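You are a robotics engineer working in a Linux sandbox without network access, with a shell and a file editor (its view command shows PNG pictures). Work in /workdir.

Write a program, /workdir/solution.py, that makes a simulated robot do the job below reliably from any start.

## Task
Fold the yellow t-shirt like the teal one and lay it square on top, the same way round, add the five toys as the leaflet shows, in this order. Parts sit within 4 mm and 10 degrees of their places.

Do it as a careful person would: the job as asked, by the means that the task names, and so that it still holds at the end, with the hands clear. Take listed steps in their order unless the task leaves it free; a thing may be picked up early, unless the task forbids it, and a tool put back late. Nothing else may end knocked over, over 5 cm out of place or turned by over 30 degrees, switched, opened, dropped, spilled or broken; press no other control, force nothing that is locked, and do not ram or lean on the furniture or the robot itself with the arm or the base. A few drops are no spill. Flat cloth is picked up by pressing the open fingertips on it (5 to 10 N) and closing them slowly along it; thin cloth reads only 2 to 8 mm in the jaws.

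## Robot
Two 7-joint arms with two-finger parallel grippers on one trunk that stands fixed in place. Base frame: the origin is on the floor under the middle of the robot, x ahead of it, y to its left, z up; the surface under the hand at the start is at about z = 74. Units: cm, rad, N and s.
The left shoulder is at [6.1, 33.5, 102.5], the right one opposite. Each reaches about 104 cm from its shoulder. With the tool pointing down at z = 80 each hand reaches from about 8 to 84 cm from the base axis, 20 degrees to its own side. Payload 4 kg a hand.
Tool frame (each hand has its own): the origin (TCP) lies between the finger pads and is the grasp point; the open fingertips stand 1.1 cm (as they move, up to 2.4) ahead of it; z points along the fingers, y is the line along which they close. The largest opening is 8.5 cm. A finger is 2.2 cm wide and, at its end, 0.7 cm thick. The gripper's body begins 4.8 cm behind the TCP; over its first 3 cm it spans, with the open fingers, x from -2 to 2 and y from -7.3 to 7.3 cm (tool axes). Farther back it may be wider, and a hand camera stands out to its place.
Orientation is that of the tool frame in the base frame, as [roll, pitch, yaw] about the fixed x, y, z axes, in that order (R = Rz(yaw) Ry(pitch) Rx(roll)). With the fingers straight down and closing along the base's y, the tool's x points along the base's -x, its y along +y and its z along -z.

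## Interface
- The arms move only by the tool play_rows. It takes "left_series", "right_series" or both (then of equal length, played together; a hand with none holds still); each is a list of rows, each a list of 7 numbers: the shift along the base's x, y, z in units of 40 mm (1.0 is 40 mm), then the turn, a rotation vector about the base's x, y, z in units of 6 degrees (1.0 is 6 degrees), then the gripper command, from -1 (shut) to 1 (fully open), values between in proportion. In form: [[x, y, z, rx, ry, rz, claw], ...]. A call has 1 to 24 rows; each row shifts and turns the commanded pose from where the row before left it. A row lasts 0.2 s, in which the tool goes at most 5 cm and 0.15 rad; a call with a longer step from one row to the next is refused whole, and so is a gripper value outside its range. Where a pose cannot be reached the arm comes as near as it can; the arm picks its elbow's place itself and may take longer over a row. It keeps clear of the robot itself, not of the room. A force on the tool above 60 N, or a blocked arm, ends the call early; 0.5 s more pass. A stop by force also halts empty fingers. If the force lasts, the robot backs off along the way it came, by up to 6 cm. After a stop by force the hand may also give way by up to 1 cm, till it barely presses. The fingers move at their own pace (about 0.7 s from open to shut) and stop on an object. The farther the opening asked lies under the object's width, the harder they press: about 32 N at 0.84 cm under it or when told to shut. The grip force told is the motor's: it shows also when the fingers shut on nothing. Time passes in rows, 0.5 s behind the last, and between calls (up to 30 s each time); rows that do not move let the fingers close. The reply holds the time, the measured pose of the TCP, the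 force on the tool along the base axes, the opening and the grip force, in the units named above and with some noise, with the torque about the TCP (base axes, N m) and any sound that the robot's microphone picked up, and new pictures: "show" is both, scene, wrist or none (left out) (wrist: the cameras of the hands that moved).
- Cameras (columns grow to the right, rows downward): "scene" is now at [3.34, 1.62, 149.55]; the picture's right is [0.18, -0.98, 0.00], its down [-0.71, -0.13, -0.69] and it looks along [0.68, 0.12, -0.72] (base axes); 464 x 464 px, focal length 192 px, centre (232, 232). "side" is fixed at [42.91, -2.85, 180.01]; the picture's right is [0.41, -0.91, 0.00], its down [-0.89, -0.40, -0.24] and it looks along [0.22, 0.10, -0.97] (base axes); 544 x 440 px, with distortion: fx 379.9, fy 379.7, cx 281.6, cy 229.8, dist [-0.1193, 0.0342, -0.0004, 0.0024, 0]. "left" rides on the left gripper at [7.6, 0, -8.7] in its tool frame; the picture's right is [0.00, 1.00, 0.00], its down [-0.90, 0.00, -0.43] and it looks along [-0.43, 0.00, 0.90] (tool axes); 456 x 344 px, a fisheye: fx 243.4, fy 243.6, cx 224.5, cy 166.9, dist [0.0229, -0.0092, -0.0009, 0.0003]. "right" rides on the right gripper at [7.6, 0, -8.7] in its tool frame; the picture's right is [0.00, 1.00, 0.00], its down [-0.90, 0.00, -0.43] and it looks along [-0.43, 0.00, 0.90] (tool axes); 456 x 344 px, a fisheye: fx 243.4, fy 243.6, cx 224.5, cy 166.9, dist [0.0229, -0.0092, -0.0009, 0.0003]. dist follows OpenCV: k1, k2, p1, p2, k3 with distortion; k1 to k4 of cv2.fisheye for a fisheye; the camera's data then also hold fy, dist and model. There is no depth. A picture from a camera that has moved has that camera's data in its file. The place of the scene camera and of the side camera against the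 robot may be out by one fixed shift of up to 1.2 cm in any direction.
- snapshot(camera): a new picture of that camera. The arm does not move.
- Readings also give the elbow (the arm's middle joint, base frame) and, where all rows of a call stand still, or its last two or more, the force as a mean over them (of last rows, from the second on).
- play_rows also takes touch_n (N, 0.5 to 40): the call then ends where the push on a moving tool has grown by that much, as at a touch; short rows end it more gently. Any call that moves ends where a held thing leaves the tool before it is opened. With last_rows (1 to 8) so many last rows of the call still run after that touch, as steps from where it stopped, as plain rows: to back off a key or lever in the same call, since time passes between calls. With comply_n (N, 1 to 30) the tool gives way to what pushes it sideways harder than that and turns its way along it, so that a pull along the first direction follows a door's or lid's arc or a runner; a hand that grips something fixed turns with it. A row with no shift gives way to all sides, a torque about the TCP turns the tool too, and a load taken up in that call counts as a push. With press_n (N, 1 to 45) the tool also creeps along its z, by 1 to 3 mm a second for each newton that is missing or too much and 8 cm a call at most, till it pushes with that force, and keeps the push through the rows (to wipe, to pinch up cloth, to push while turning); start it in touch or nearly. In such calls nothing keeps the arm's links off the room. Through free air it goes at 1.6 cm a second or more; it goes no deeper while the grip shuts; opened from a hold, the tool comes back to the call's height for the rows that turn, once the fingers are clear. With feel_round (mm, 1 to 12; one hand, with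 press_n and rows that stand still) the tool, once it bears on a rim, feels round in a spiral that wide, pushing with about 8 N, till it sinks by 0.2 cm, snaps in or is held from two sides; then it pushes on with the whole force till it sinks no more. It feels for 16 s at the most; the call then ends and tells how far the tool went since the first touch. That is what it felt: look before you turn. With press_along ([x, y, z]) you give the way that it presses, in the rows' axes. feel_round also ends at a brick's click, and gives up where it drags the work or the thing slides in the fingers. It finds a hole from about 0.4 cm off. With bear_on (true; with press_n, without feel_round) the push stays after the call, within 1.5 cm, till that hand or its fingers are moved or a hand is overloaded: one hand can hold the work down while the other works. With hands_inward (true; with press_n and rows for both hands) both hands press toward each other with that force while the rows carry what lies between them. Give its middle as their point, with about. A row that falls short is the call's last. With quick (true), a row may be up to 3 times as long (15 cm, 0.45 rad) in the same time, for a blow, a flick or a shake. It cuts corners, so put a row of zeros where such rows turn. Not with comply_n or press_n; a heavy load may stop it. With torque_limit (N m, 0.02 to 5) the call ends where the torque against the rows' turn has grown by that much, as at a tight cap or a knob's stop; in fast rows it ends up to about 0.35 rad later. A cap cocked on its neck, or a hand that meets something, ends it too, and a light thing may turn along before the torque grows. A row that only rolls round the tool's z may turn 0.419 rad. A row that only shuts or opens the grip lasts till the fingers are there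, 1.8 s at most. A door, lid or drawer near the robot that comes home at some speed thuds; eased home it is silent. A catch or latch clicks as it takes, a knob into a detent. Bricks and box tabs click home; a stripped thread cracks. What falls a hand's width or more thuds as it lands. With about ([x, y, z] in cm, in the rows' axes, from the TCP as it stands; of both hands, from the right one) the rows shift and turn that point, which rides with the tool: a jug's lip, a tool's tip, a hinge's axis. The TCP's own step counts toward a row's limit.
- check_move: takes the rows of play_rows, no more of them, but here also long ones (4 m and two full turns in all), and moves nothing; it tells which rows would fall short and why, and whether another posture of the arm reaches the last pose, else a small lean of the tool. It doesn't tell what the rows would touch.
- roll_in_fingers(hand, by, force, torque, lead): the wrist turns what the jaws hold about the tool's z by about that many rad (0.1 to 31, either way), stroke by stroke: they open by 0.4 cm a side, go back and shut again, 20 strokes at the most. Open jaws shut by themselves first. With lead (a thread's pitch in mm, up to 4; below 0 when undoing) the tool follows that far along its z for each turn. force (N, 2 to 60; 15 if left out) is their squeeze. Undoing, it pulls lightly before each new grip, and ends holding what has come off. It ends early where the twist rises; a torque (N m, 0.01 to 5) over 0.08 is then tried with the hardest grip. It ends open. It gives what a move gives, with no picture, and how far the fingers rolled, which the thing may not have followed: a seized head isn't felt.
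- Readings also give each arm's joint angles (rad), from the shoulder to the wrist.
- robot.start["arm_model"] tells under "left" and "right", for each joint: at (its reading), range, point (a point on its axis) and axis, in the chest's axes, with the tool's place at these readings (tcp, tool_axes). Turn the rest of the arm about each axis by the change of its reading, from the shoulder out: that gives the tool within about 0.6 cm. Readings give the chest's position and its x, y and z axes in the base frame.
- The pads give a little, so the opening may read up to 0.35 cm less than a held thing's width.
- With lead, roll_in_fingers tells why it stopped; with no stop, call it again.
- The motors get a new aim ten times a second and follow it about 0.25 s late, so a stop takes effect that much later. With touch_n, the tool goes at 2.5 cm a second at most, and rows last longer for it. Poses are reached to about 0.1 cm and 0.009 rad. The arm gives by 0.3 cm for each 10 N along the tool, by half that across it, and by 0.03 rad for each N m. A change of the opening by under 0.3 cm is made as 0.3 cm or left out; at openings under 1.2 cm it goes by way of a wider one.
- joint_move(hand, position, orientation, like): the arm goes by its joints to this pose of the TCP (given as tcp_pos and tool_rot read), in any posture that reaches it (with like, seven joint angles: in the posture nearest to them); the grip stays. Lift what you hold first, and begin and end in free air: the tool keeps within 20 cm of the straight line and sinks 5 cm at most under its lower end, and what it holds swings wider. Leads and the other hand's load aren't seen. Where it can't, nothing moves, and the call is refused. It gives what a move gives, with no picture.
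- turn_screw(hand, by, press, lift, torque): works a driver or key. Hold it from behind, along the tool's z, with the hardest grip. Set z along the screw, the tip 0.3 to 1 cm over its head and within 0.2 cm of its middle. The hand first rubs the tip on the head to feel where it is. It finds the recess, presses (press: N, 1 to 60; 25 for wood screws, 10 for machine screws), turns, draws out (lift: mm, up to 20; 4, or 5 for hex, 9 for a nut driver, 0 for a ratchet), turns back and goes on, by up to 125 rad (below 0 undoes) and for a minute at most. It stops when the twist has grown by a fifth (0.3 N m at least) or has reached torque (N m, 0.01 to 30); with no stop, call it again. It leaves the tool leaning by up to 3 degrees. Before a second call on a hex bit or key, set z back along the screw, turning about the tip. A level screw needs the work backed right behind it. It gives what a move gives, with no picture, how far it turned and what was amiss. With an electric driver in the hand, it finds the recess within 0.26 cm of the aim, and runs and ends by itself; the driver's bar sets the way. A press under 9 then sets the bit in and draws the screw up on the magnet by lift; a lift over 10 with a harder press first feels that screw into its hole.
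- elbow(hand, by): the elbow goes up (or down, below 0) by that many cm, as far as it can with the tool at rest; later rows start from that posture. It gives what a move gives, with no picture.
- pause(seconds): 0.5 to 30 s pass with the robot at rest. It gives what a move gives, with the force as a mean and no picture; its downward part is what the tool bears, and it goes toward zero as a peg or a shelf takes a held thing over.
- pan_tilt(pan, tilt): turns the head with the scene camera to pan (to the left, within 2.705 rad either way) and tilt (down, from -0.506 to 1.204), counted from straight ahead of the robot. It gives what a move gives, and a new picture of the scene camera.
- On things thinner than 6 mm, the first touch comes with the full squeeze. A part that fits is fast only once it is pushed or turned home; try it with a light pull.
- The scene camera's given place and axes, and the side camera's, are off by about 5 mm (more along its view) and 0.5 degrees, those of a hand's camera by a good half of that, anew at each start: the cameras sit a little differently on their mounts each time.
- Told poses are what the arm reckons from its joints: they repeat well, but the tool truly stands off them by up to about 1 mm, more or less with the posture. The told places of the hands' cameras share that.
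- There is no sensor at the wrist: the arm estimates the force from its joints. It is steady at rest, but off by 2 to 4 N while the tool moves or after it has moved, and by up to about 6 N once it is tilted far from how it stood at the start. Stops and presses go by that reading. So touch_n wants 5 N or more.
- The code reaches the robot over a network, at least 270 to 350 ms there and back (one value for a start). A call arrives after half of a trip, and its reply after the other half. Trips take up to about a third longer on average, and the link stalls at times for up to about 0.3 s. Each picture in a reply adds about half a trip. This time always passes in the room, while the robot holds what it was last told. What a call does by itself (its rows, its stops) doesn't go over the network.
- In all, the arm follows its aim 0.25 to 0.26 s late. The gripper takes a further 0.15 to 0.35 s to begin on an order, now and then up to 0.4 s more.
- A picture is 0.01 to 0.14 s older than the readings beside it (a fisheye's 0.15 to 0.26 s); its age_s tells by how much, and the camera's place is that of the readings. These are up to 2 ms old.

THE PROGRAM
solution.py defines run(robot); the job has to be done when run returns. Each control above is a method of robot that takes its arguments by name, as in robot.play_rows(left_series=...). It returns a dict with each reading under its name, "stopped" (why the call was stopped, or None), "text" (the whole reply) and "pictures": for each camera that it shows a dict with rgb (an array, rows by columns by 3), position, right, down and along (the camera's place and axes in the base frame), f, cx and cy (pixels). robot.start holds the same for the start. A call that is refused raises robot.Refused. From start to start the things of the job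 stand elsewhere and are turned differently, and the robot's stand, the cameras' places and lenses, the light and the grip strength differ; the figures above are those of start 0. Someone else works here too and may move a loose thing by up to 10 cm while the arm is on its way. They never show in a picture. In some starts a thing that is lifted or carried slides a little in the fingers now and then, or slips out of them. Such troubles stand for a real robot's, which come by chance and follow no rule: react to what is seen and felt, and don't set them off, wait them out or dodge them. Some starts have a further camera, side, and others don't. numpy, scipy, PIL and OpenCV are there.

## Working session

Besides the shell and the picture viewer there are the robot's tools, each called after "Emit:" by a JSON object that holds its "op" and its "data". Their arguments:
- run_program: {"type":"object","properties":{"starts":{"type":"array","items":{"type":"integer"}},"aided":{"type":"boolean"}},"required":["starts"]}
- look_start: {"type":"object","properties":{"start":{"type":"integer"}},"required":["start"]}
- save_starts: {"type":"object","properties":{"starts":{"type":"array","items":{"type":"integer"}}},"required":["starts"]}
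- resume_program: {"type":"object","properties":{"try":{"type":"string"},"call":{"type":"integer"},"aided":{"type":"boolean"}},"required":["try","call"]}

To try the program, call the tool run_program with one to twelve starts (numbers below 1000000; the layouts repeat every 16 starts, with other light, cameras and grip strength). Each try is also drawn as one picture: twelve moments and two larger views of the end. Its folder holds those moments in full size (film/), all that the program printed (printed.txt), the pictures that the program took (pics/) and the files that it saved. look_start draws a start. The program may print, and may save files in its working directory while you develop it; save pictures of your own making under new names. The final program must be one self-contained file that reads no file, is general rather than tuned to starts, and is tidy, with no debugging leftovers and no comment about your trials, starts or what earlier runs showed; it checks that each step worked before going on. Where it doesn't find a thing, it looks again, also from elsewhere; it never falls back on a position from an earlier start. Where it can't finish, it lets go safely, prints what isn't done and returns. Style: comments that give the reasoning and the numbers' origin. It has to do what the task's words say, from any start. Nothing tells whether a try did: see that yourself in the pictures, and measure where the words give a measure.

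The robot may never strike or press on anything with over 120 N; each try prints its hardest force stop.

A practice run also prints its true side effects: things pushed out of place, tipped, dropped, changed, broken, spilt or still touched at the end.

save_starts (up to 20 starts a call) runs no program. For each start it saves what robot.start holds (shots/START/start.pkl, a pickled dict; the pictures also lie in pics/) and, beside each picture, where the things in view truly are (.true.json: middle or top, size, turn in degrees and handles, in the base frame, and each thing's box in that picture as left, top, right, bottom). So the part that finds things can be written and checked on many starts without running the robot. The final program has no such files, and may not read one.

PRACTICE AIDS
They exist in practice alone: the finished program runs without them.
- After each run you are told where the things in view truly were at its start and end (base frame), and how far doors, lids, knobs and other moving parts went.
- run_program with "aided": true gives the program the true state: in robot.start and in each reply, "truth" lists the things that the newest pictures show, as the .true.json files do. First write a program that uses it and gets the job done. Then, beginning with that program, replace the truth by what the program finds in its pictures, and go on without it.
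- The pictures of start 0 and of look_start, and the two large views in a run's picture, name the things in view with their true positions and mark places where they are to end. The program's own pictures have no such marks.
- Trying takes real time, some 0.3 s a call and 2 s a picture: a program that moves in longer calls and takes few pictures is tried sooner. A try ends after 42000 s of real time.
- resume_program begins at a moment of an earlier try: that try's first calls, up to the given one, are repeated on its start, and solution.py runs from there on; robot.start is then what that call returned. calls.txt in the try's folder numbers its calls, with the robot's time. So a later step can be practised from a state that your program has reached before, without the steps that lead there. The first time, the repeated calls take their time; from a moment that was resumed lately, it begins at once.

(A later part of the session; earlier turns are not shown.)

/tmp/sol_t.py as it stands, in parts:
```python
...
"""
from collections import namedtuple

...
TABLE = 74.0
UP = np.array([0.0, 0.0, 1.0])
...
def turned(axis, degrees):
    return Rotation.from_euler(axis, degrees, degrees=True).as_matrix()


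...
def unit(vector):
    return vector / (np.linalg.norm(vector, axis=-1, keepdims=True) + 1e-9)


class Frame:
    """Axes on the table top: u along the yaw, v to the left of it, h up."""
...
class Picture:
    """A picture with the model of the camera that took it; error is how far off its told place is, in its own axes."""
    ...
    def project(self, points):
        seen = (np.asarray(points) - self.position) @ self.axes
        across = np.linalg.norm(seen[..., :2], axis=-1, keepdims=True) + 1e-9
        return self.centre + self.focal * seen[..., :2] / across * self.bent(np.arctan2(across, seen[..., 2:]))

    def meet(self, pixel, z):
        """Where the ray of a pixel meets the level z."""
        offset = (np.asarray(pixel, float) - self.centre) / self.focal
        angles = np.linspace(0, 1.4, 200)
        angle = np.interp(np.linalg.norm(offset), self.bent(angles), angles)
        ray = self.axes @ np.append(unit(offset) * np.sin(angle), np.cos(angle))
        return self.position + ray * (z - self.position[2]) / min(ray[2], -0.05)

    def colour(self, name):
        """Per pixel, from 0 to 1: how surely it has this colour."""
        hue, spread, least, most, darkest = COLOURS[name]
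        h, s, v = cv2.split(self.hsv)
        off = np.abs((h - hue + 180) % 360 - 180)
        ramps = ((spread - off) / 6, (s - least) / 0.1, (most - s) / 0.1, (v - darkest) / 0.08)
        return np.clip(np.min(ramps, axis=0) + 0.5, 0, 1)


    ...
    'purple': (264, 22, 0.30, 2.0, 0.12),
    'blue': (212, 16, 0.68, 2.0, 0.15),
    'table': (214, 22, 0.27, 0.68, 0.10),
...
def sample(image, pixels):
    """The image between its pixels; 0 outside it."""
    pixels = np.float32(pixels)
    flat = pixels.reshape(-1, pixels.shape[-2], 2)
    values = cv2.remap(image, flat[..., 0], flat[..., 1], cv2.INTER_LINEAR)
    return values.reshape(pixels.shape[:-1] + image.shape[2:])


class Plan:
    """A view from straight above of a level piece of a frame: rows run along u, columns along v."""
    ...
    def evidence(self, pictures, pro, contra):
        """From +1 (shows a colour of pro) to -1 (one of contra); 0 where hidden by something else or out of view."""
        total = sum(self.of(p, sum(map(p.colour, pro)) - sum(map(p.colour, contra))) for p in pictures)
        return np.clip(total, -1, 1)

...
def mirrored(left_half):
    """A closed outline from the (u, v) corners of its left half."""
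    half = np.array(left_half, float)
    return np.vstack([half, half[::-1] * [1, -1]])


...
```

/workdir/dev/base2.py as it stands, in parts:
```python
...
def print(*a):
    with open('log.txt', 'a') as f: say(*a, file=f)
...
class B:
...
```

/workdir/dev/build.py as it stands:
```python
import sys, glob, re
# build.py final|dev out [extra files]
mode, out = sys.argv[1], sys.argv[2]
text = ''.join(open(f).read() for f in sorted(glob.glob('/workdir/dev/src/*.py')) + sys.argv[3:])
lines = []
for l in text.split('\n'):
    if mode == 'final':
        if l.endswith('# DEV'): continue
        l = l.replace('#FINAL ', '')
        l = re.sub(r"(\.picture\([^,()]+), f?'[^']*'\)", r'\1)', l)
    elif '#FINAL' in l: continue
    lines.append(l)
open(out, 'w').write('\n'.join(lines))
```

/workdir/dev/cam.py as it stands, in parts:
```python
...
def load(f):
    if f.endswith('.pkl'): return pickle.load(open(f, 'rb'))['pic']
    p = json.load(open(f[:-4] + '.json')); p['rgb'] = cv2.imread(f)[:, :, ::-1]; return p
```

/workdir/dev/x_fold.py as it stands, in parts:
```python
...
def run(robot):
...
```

View /workdir/view/a.png

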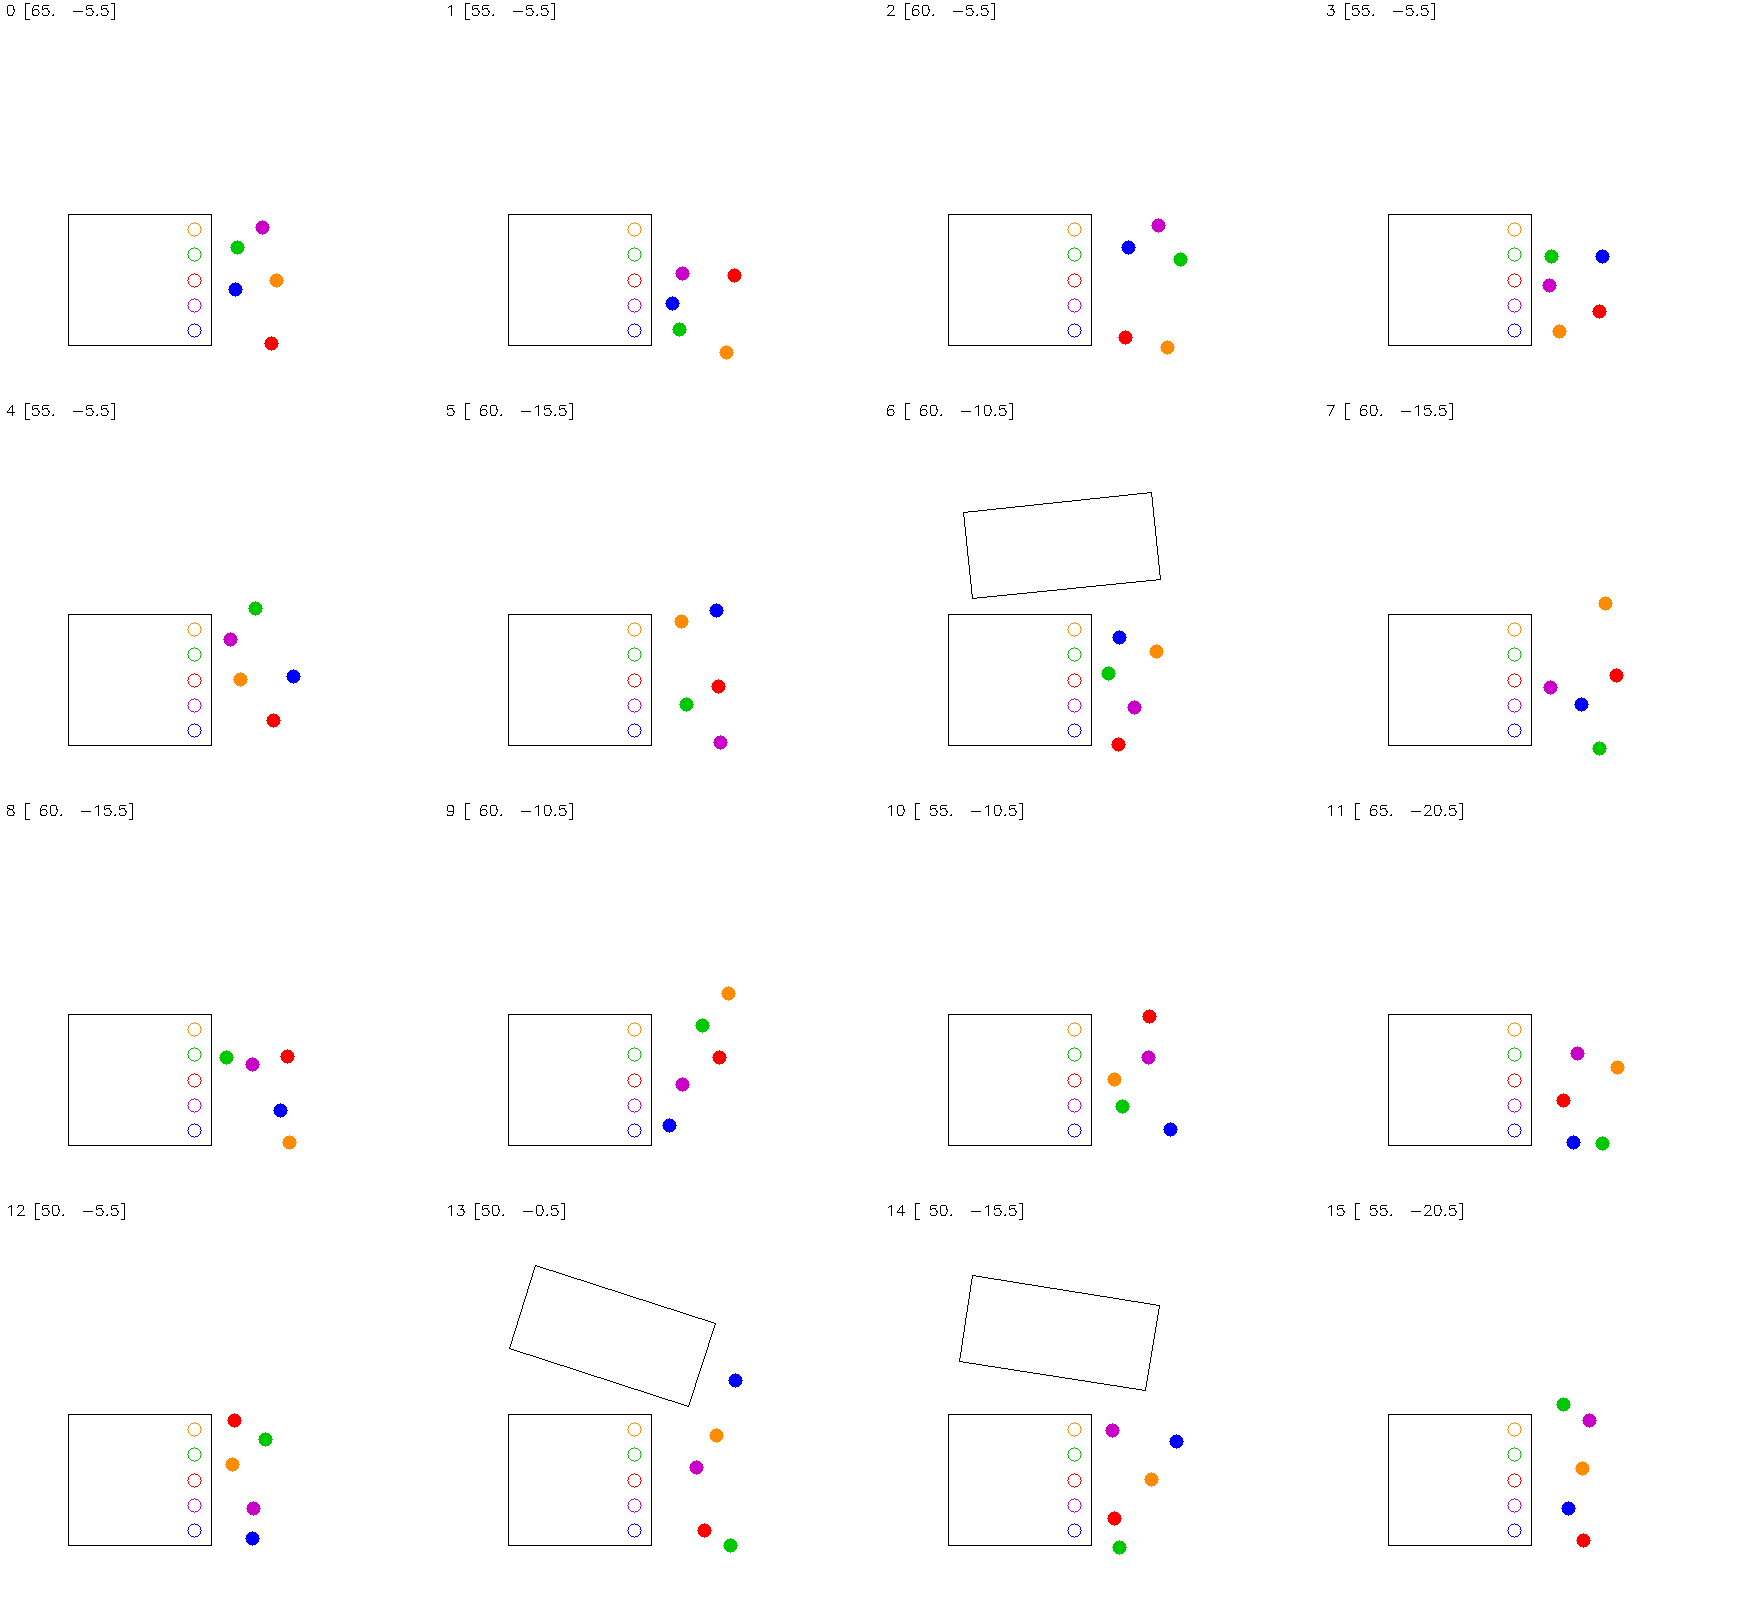

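```bash
cd /workdir; python3 - <<'E'
s=open('dev/src/a_base.py').read()
s=s.replace('''        h, s, v = cv2.split(self.hsv)
''','''        h, s, v = cv2.split(self.hsv)
        if name == 'blue':      # the bottle has the table's hue, but a third more saturation or over
            least *= np.median(np.append(s[self.colour('table') > 0.5], 0.4))
''')
s=s.replace("'blue': (212, 16, 0.68, 2.0, 0.15),","'blue': (213, 16, 1.33, 2.0, 0.15),")
open('dev/src/a_base.py','w').write(s)
E
cat > dev/src/d_seetoys.py <<'E'


# ---------------------------------------------------------------- seeing the toys and their holes

Pose = namedtuple('Pose', 'foot axis')      # the middle of a toy's foot, and the direction from there to its top
CAP = 1.5
CIRCLE = np.array([[np.cos(a), np.sin(a), 0] for a in np.radians(np.arange(0, 360, 10))])


class Toy(namedtuple('Toy', 'name width top_width height body cap hole')):
    """A round toy: its sizes, the colours of its body and its cap, and where along the block its hole is."""

    def middle(self, pose):
        return pose.foot + pose.axis * self.height / 2

    def rings(self, pose, heights):
        """Circles round the toy at these heights over its foot."""
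        radii = np.interp(heights, [0, self.height], [self.width, self.top_width]) / 2
        circle = CIRCLE @ upright_to(pose.axis).T
        return np.array([pose.foot + h * pose.axis + r * circle for h, r in zip(heights, radii)])

    def distance(self, pose, points):
        """From its surface; under 0 inside it."""
        along = (points - self.middle(pose)) @ pose.axis
        across = np.linalg.norm(points - self.middle(pose) - along[..., None] * pose.axis, axis=-1)
        return np.maximum(across - self.width / 2, np.abs(along) - self.height / 2)


# In the leaflet's order. Its view from above has them in a row along the block, and each hole fits only its toy.
TOYS = [Toy('bubble bottle', 3.2, 3.2, 9.2, 'blue', 'white', -11.2),
        Toy('kaleidoscope', 2.9, 2.9, 10.5, 'purple', 'yellow', -5.6),
        Toy('dough tub', 4.0, 4.0, 6.6, 'yellow', 'red', 0.0),
        Toy('chalk', 2.5, 2.2, 9.0, 'green', 'green', 5.6),
        Toy('bead tube', 3.5, 3.5, 7.8, 'orange', 'white', 11.2)]
# The block's frame has its origin under the middle hole.
BLOCK = mirrored([(-14.1, 2.9), (14.1, 2.9)])
BLOCK_TOP, HOLE_FLOOR, HOLE_PLAY = 2.9, 0.4, 0.1
BLOCK_FROM_PILE = (0.1, -15.4)
SHIRTS_TOP = 6.4


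def upright_to(axis):
    """An orientation whose z is the axis and whose y is level."""
    return turned('z', np.degrees(np.arctan2(axis[1], axis[0]))) @ turned('y', np.degrees(np.arccos(np.clip(axis[2], -1, 1))))


def maximise(score, steps):
    """The best sum of multiples of the steps, by a simplex search from zero."""
    simplex = np.vstack([np.zeros(len(steps)), np.eye(len(steps))]) - 0.25
    result = optimize.minimize(lambda x: -score(x @ steps), simplex[0], method='Nelder-Mead',
                               options={'initial_simplex': simplex, 'xatol': 0.03, 'fatol': np.inf})
    return result.x @ steps


def find_block(picture, near):
    """The block's frame by its white top, good to a few mm."""
    plan = Plan(near, (-27, 27), (-15, 15), BLOCK_TOP, 0.25)
    return plan.fit(plan.evidence([picture], ['white'], ['pink', 'table']), BLOCK, range(-15, 16, 3))[0]


def fit_holes(picture, block, toys, free):
    """The block's frame by the rims of these toys' holes, and their contrast (0.4 to 0.8 where they fit).

    free tells how many of u, v, yaw and height are fitted.
    """
    grey = picture.rgb.mean(axis=2)
    top = np.median(sample(grey, picture.project([block(toy.hole, 0, BLOCK_TOP) + CIRCLE * 2.5 for toy in toys])))
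    # Squared, the step from the white top to a hole's grey wall outweighs that from the wall to its dark floor.
    white = np.float32(np.minimum(grey / (top + 0.01), 1.2)) ** 2

    def placed(change):
        frame = Frame(block(*change[:2]), block.yaw + change[2])
        frame.origin[2] += change[3]
        return frame

    def contrast(change, image):
        rims = picture.project([placed(change)(toy.hole, 0, BLOCK_TOP) + CIRCLE * (toy.width / 2 + HOLE_PLAY) for toy in toys])
        outward = unit(rims - rims.mean(axis=1, keepdims=True))
        return np.mean(sample(image, rims + outward) - sample(image, rims - outward))

    change = np.zeros(4)
    for blur in (4, 2, 0.5):
        image = cv2.GaussianBlur(white, (0, 0), blur)
        change += maximise(lambda more: contrast(change + more, image), np.diag([0.2, 0.2, 1.0, 0.4])[:free])
    return placed(change), contrast(change, white)


def camera_error(pictures, blocks):
    """A hand camera's error of place turns with the hand and the block does not: views from three sides part the two."""
    unknowns = np.vstack([np.hstack([picture.axes, np.eye(3)[:, :2]]) for picture in pictures])
    seen = np.concatenate([block.origin - TABLE * UP for block in blocks])
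    return np.linalg.lstsq(unknowns, seen, rcond=None)[0][:3]


class Sighting:
    """What some pictures say about the pose of one toy, by the colours inside and around its outline."""

    def __init__(self, toy, pictures):
        self.toy, self.views = toy, []
        for picture in pictures:
            body, cap = picture.colour(toy.body), picture.colour(toy.cap)
            # Black is print, or a finger that hides what is behind it: it counts neither way.
            lit = np.max([np.clip((picture.hsv[..., 2] - 0.2) / 0.08, 0, 1), body, cap], axis=0)
            self.views.append((picture, body, cap, lit))

    def tally(self, pose):
        """For the body, the cap and a margin round both: the pixels of the toy's colour there, and all that count."""
        rings = self.toy.rings(pose, [0, self.toy.height - CAP, self.toy.height])
        total = np.zeros((3, 2))
        for picture, body, cap, lit in self.views:
            pixels = picture.project(rings)
            low = np.clip(np.int32(pixels.min(axis=(0, 1))) - 5, 0, None)
            high = np.clip(np.int32(pixels.max(axis=(0, 1))) + 6, 0, lit.shape[::-1])
            if (high > low).all():
                window = np.s_[low[1]:high[1], low[0]:high[0]]
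                whole, top = (hull_mask(part - low, lit[window].shape) for part in (pixels, pixels[1:]))
                parts = (np.maximum(whole - top, 0), body), (top, cap), (cv2.dilate(whole, np.ones((9, 9))) - whole, body)
                total += [[np.vdot(part, colour[window]), np.vdot(part, lit[window])] for part, colour in parts]
        return total.T

    def cover(self, pose):
        """Pixels of the right colour inside the outline, less those of a wrong one."""
        right, counted = self.tally(pose)
        return np.sum(2 * right[:2] - counted[:2])

    def likeness(self, pose):
        """From 0.6 to 0.9 where the toy is; under 0.5 where only its body's or only its cap's colour shows."""
        right, counted = self.tally(pose)
        return right / (counted + 30) @ [0.5, 0.5, -1]

    def fit(self, pose, shifts, turns=()):
        """The best pose near this one, free to shift along and to turn about the given axes."""
        def nudged(change):
            axis = Rotation.from_rotvec(change[3:]).apply(pose.axis)
            return Pose(self.toy.middle(pose) + change[:3] - axis * self.toy.height / 2, axis)

        steps = [[*(0.7 * shift), 0, 0, 0] for shift in shifts] + [[0, 0, 0, *(0.15 * turn)] for turn in turns]
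        return nudged(maximise(lambda change: self.cover(nudged(change)), np.array(steps)))

    def fit_freely(self, pose):
        """The best pose near this one. What stands or lies on the table is then fitted as such, which is more exact."""
        pose = self.fit(pose, np.eye(3), upright_to(pose.axis).T[:2])
        middle = self.toy.middle(pose)
        if pose.axis[2] > 0.96 and pose.foot[2] < TABLE + 1.5:
            return self.fit(Pose(np.append(middle[:2], TABLE), UP), np.eye(3)[:2])
        if abs(pose.axis[2]) < 0.2 and middle[2] < TABLE + self.toy.width / 2 + 1:
            axis = unit(pose.axis * [1, 1, 0])
            foot = np.append(middle[:2], TABLE + self.toy.width / 2) - axis * self.toy.height / 2
            return self.fit(Pose(foot, axis), np.eye(3)[:2], [UP])
        return pose

    def search(self):
        """Tries the toy standing and lying, on table, block and shirts, at each small patch of one of its colours."""
        guesses = []
        for picture, body, cap, _ in self.views:
            for colour, along in ((body, (self.toy.height - CAP) / 2), (cap, self.toy.height - CAP / 2)):
                _, _, stats, centres = cv2.connectedComponentsWithStats(np.uint8(colour > 0.5))
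                sizes = stats[:, cv2.CC_STAT_AREA]
                for pixel, level in product(centres[(sizes > 40) & (sizes < 3000)], TABLE + np.array([0, BLOCK_TOP, SHIRTS_TOP])):
                    guesses.append(Pose(picture.meet(pixel, level + along) - along * UP, UP))
                    lying = picture.meet(pixel, level + self.toy.width / 2)
                    guesses += [Pose(lying - along * axis, axis) for axis in CIRCLE[::3]]
        best = sorted(guesses, key=self.likeness)[-5:]
        return max(map(self.fit_freely, best), key=self.likeness, default=None)


def hull_mask(pixels, shape):
    hull = cv2.convexHull(np.int32(pixels.reshape(-1, 2) * 16))
    return np.float32(cv2.fillConvexPoly(np.zeros(shape, np.uint8), hull, 255, cv2.LINE_AA, shift=4)) / 255
E
sed -i 's/^from collections import namedtuple/from collections import namedtuple\nfrom itertools import product/' dev/src/a_base.py
cat > dev/t_find.py <<'E'
import sys,glob,pickle,subprocess,numpy as np,time
subprocess.run('python3 dev/build.py dev /tmp/sol_t.py',shell=True); sys.path.insert(0,'/tmp')
from sol_t import *
np.set_printoptions(precision=2,suppress=True,linewidth=200)
N=['bubble bottle','kaleidoscope','dough tub','sidewalk chalk','bead tube']; CAL=pickle.load(open('/tmp/cal.pkl','rb'))
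L=lambda r,t: pickle.load(open(glob.glob(f'{r}/*{t}_right*')[0],'rb'))
for r in sorted(glob.glob('runs/006*')):
    ds=[L(r,k) for k in ('holesA','toys')]; ps=[Picture(d['pic'],CAL[r]) for d in ds]; T={t['name']:t for d in ds for t in d['truth']}
    for i,toy in enumerate(TOYS):
        t0=time.time(); s=Sighting(toy,ps); pose=s.search(); t1=time.time()-t0
        h=Sighting(toy,[Picture(L(r,f'hover{i}')['pic'],CAL[r])]); p2=h.fit(pose,np.eye(3)[:2])
        dn=L(r,f'done{i}'); tray=T['gift tray']['centre']; B=Frame((tray[0],tray[1]-12.2)); P=Picture(dn['pic'],CAL[r])
        seat=Sighting(toy._replace(height=toy.height-2.5),[P]).likeness(Pose(B(toy.hole,0,2.9),UP))
        nb=[(b.origin-B.origin,round(q,2)) for b,q in [fit_holes(P,Frame(B(.3,-.3)),[TOYS[i+1]],2)]] if i<4 else ''
        print(r[9:],i,toy.middle(pose)-T[N[i]]['centre'],pose.axis,round(s.likeness(pose),2),round(t1,1),'hover',(toy.middle(p2)-T[N[i]]['centre'])[:2],round(h.likeness(p2),2),'seated',round(seat,2),nb)
E
python3 dev/t_find.py
```

```text
start0 0 [0.17 0.18 0.  ] [0. 0. 1.] 0.74 0.7 hover [0.19 0.09] 0.7 seated 0.6 [(array([0.12, 0.03, 0.  ]), np.float32(0.65))]
start0 1 [0.12 0.13 0.05] [0. 0. 1.] 0.78 0.4 hover [0.11 0.14] 0.79 seated 0.6 [(array([0.14, 0.06, 0.  ]), np.float32(0.58))]
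start0 2 [ 31.73 -32.81   4.03] [-0.16  0.2   0.97] 0.52 0.3 hover [ 31.55 -32.99] 0.0 seated 0.42 [(array([0.14, 0.04, 0.  ]), np.float32(0.65))]
start0 3 [0.15 0.18 0.  ] [0. 0. 1.] 0.87 0.3 hover [0.17 0.13] 0.86 seated 0.78 [(array([0.16, 0.07, 0.  ]), np.float32(0.6))]
start0 4 [0.21 0.16 0.  ] [0. 0. 1.] 0.87 0.5 hover [0.18 0.19] 0.72 seated 0.66 
start1 0 [0.25 0.08 0.  ] [0. 0. 1.] 0.57 0.4 hover [0.24 0.04] 0.73 seated 0.52 [(array([ 0.19, -0.1 ,  0.  ]), np.float32(0.8))]
start1 1 [ 0.18 -0.03  0.05] [0. 0. 1.] 0.85 0.4 hover [ 0.19 -0.04] 0.85 seated 0.68 [(array([ 0.18, -0.08,  0.  ]), np.float32(0.63))]
start1 2 [ 0.11 -0.07  0.  ] [0. 0. 1.] 0.82 0.4 hover [ 0.15 -0.08] 0.79 seated 0.52 [(array([ 0.19, -0.09,  0.  ]), np.float32(0.76))]
start1 3 [ 0.18 -0.04  0.  ] [0. 0. 1.] 0.86 0.5 hover [ 0.27 -0.06] 0.84 seated 0.73 [(array([ 0.17, -0.06,  0.  ]), np.float32(0.73))]
start1 4 [ 50.81 -30.95  10.87] [-0.76  0.59  0.25] 0.46 0.4 hover [ 50.63 -31.13] 0.0 seated 0.45 
start13 0 [-0.18 -0.04  0.  ] [0. 0. 1.] 0.8 0.4 hover [-0.1   0.01] 0.74 seated 0.44 [(array([-0.2 , -0.05,  0.  ]), np.float32(0.63))]
start13 1 [-0.21  0.04  0.05] [0. 0. 1.] 0.86 0.4 hover [-0.19  0.07] 0.85 seated 0.54 [(array([-0.21, -0.07,  0.  ]), np.float32(0.63))]
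start13 2 [-1.41  0.1  -2.99] [-0.61 -0.01 -0.8 ] 0.7 0.3 hover [ 0.31 -1.21] 0.4 seated 0.53 [(array([-0.22, -0.03,  0.  ]), np.float32(0.6))]
start13 3 [-1.48 -0.5  -5.66] [-0.45 -0.2  -0.87] 0.68 0.3 hover [-2.38 -0.5 ] 0.4 seated 0.7 [(array([-0.22, -0.02,  0.  ]), np.float32(0.6))]
start13 4 [-0.1  -0.01  0.  ] [0. 0. 1.] 0.83 0.4 hover [-0.15  0.11] 0.71 seated 0.6 
start20 0 [0.16 0.1  0.  ] [0. 0. 1.] 0.81 0.5 hover [0.22 0.05] 0.76 seated 0.51 [(array([ 0.16, -0.05,  0.  ]), np.float32(0.59))]
start20 1 [0.1  0.02 0.05] [0. 0. 1.] 0.87 0.4 hover [0.17 0.06] 0.85 seated 0.62 [(array([ 0.16, -0.06,  0.  ]), np.float32(0.53))]
start20 2 [0.02 0.03 0.  ] [0. 0. 1.] 0.79 0.4 hover [0.08 0.04] 0.78 seated 0.45 [(array([ 0.19, -0.01,  0.  ]), np.float32(0.65))]
start20 3 [0.12 0.07 0.  ] [0. 0. 1.] 0.79 0.3 hover [0.22 0.04] 0.86 seated 0.72 [(array([ 0.21, -0.04,  0.  ]), np.float32(0.57))]
start20 4 [0.18 0.01 0.  ] [0. 0. 1.] 0.79 0.5 hover [0.15 0.07] 0.76 seated 0.76 
start26 0 [0.16 0.18 0.  ] [0. 0. 1.] 0.78 0.5 hover [0.16 0.1 ] 0.77 seated 0.53 [(array([0.15, 0.  , 0.  ]), np.float32(0.87))]
start26 1 [0.11 0.05 0.05] [0. 0. 1.] 0.88 0.4 hover [0.09 0.02] 0.86 seated 0.63 [(array([ 0.19, -0.04,  0.  ]), np.float32(0.68))]
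start26 2 [0.16 0.06 0.  ] [0. 0. 1.] 0.8 0.3 hover [0.13 0.04] 0.77 seated 0.32 [(array([ 0.18, -0.03,  0.  ]), np.float32(0.8))]
start26 3 [0.18 0.11 0.  ] [0. 0. 1.] 0.43 0.3 hover [0.22 0.12] 0.89 seated 0.33 [(array([ 0.15, -0.03,  0.  ]), np.float32(0.33))]
start26 4 [0.19 0.12 0.  ] [0. 0. 1.] 0.82 0.5 hover [0.07 0.12] 0.77 seated 0.02 
start3 0 [0.03 0.01 0.  ] [0. 0. 1.] 0.78 0.5 hover [ 0.02 -0.21] 0.71 seated 0.29 [(array([ 0.1 , -0.32,  0.  ]), np.float32(0.7))]
start3 1 [ 0.11 -0.13  0.05] [0. 0. 1.] 0.84 0.4 hover [-0.   -0.24] 0.85 seated 0.66 [(array([ 0.12, -0.27,  0.  ]), np.float32(0.58))]
start3 2 [ 0.02 -0.06  0.  ] [0. 0. 1.] 0.83 0.3 hover [-0.01 -0.15] 0.75 seated 0.0 [(array([ 0.1 , -0.27,  0.  ]), np.float32(0.66))]
start3 3 [ 0.04 -0.05  0.  ] [0. 0. 1.] 0.9 0.3 hover [ 0.2  -0.24] 0.86 seated 0.54 [(array([ 0.11, -0.33,  0.  ]), np.float32(0.65))]
start3 4 [ 0.1  -0.23  0.  ] [0. 0. 1.] 0.8 0.5 hover [ 0.1  -0.28] 0.74 seated 0.66 
start8 0 [-0.07  0.17  0.  ] [0. 0. 1.] 0.8 0.5 hover [-0.02  0.09] 0.7 seated 0.54 [(array([-0.08,  0.07,  0.  ]), np.float32(0.65))]
start8 1 [-0.11  0.12  0.05] [0. 0. 1.] 0.87 0.4 hover [-0.09  0.09] 0.83 seated 0.42 [(array([-0.11,  0.07,  0.  ]), np.float32(0.65))]
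start8 2 [0.05 0.21 0.  ] [0. 0. 1.] 0.68 0.3 hover [-0.07  0.18] 0.75 seated 0.65 [(array([-0.11,  0.07,  0.  ]), np.float32(0.67))]
start8 3 [-0.1   0.19  0.  ] [0. 0. 1.] 0.87 0.3 hover [0.02 0.12] 0.86 seated 0.82 [(array([-0.1 ,  0.06,  0.  ]), np.float32(0.59))]
start8 4 [4.9  1.57 3.32] [0.63 0.22 0.74] 0.55 0.5 hover [-5.94 -3.58] 0.37 seated 0.65 
start9 0 [ 0.21 -0.04  0.  ] [0. 0. 1.] 0.76 0.5 hover [0.18 0.1 ] 0.72 seated 0.46 [(array([ 0.18, -0.2 ,  0.  ]), np.float32(0.79))]
start9 1 [ 0.24 -0.09  0.05] [0. 0. 1.] 0.84 0.3 hover [0.2  0.04] 0.83 seated 0.66 [(array([ 0.21, -0.12,  0.  ]), np.float32(0.73))]
start9 2 [ 0.24 -0.07  0.  ] [0. 0. 1.] 0.82 0.3 hover [0.14 0.02] 0.76 seated 0.34 [(array([ 0.24, -0.11,  0.  ]), np.float32(0.78))]
start9 3 [0.17 0.04 0.  ] [0. 0. 1.] 0.83 0.3 hover [ 0.3  -0.01] 0.78 seated 0.79 [(array([ 0.24, -0.04,  0.  ]), np.float32(0.79))]
start9 4 [ 0.38 -0.1   0.  ] [0. 0. 1.] 0.74 0.5 hover [ 0.15 -0.01] 0.65 seated 0.65 
```

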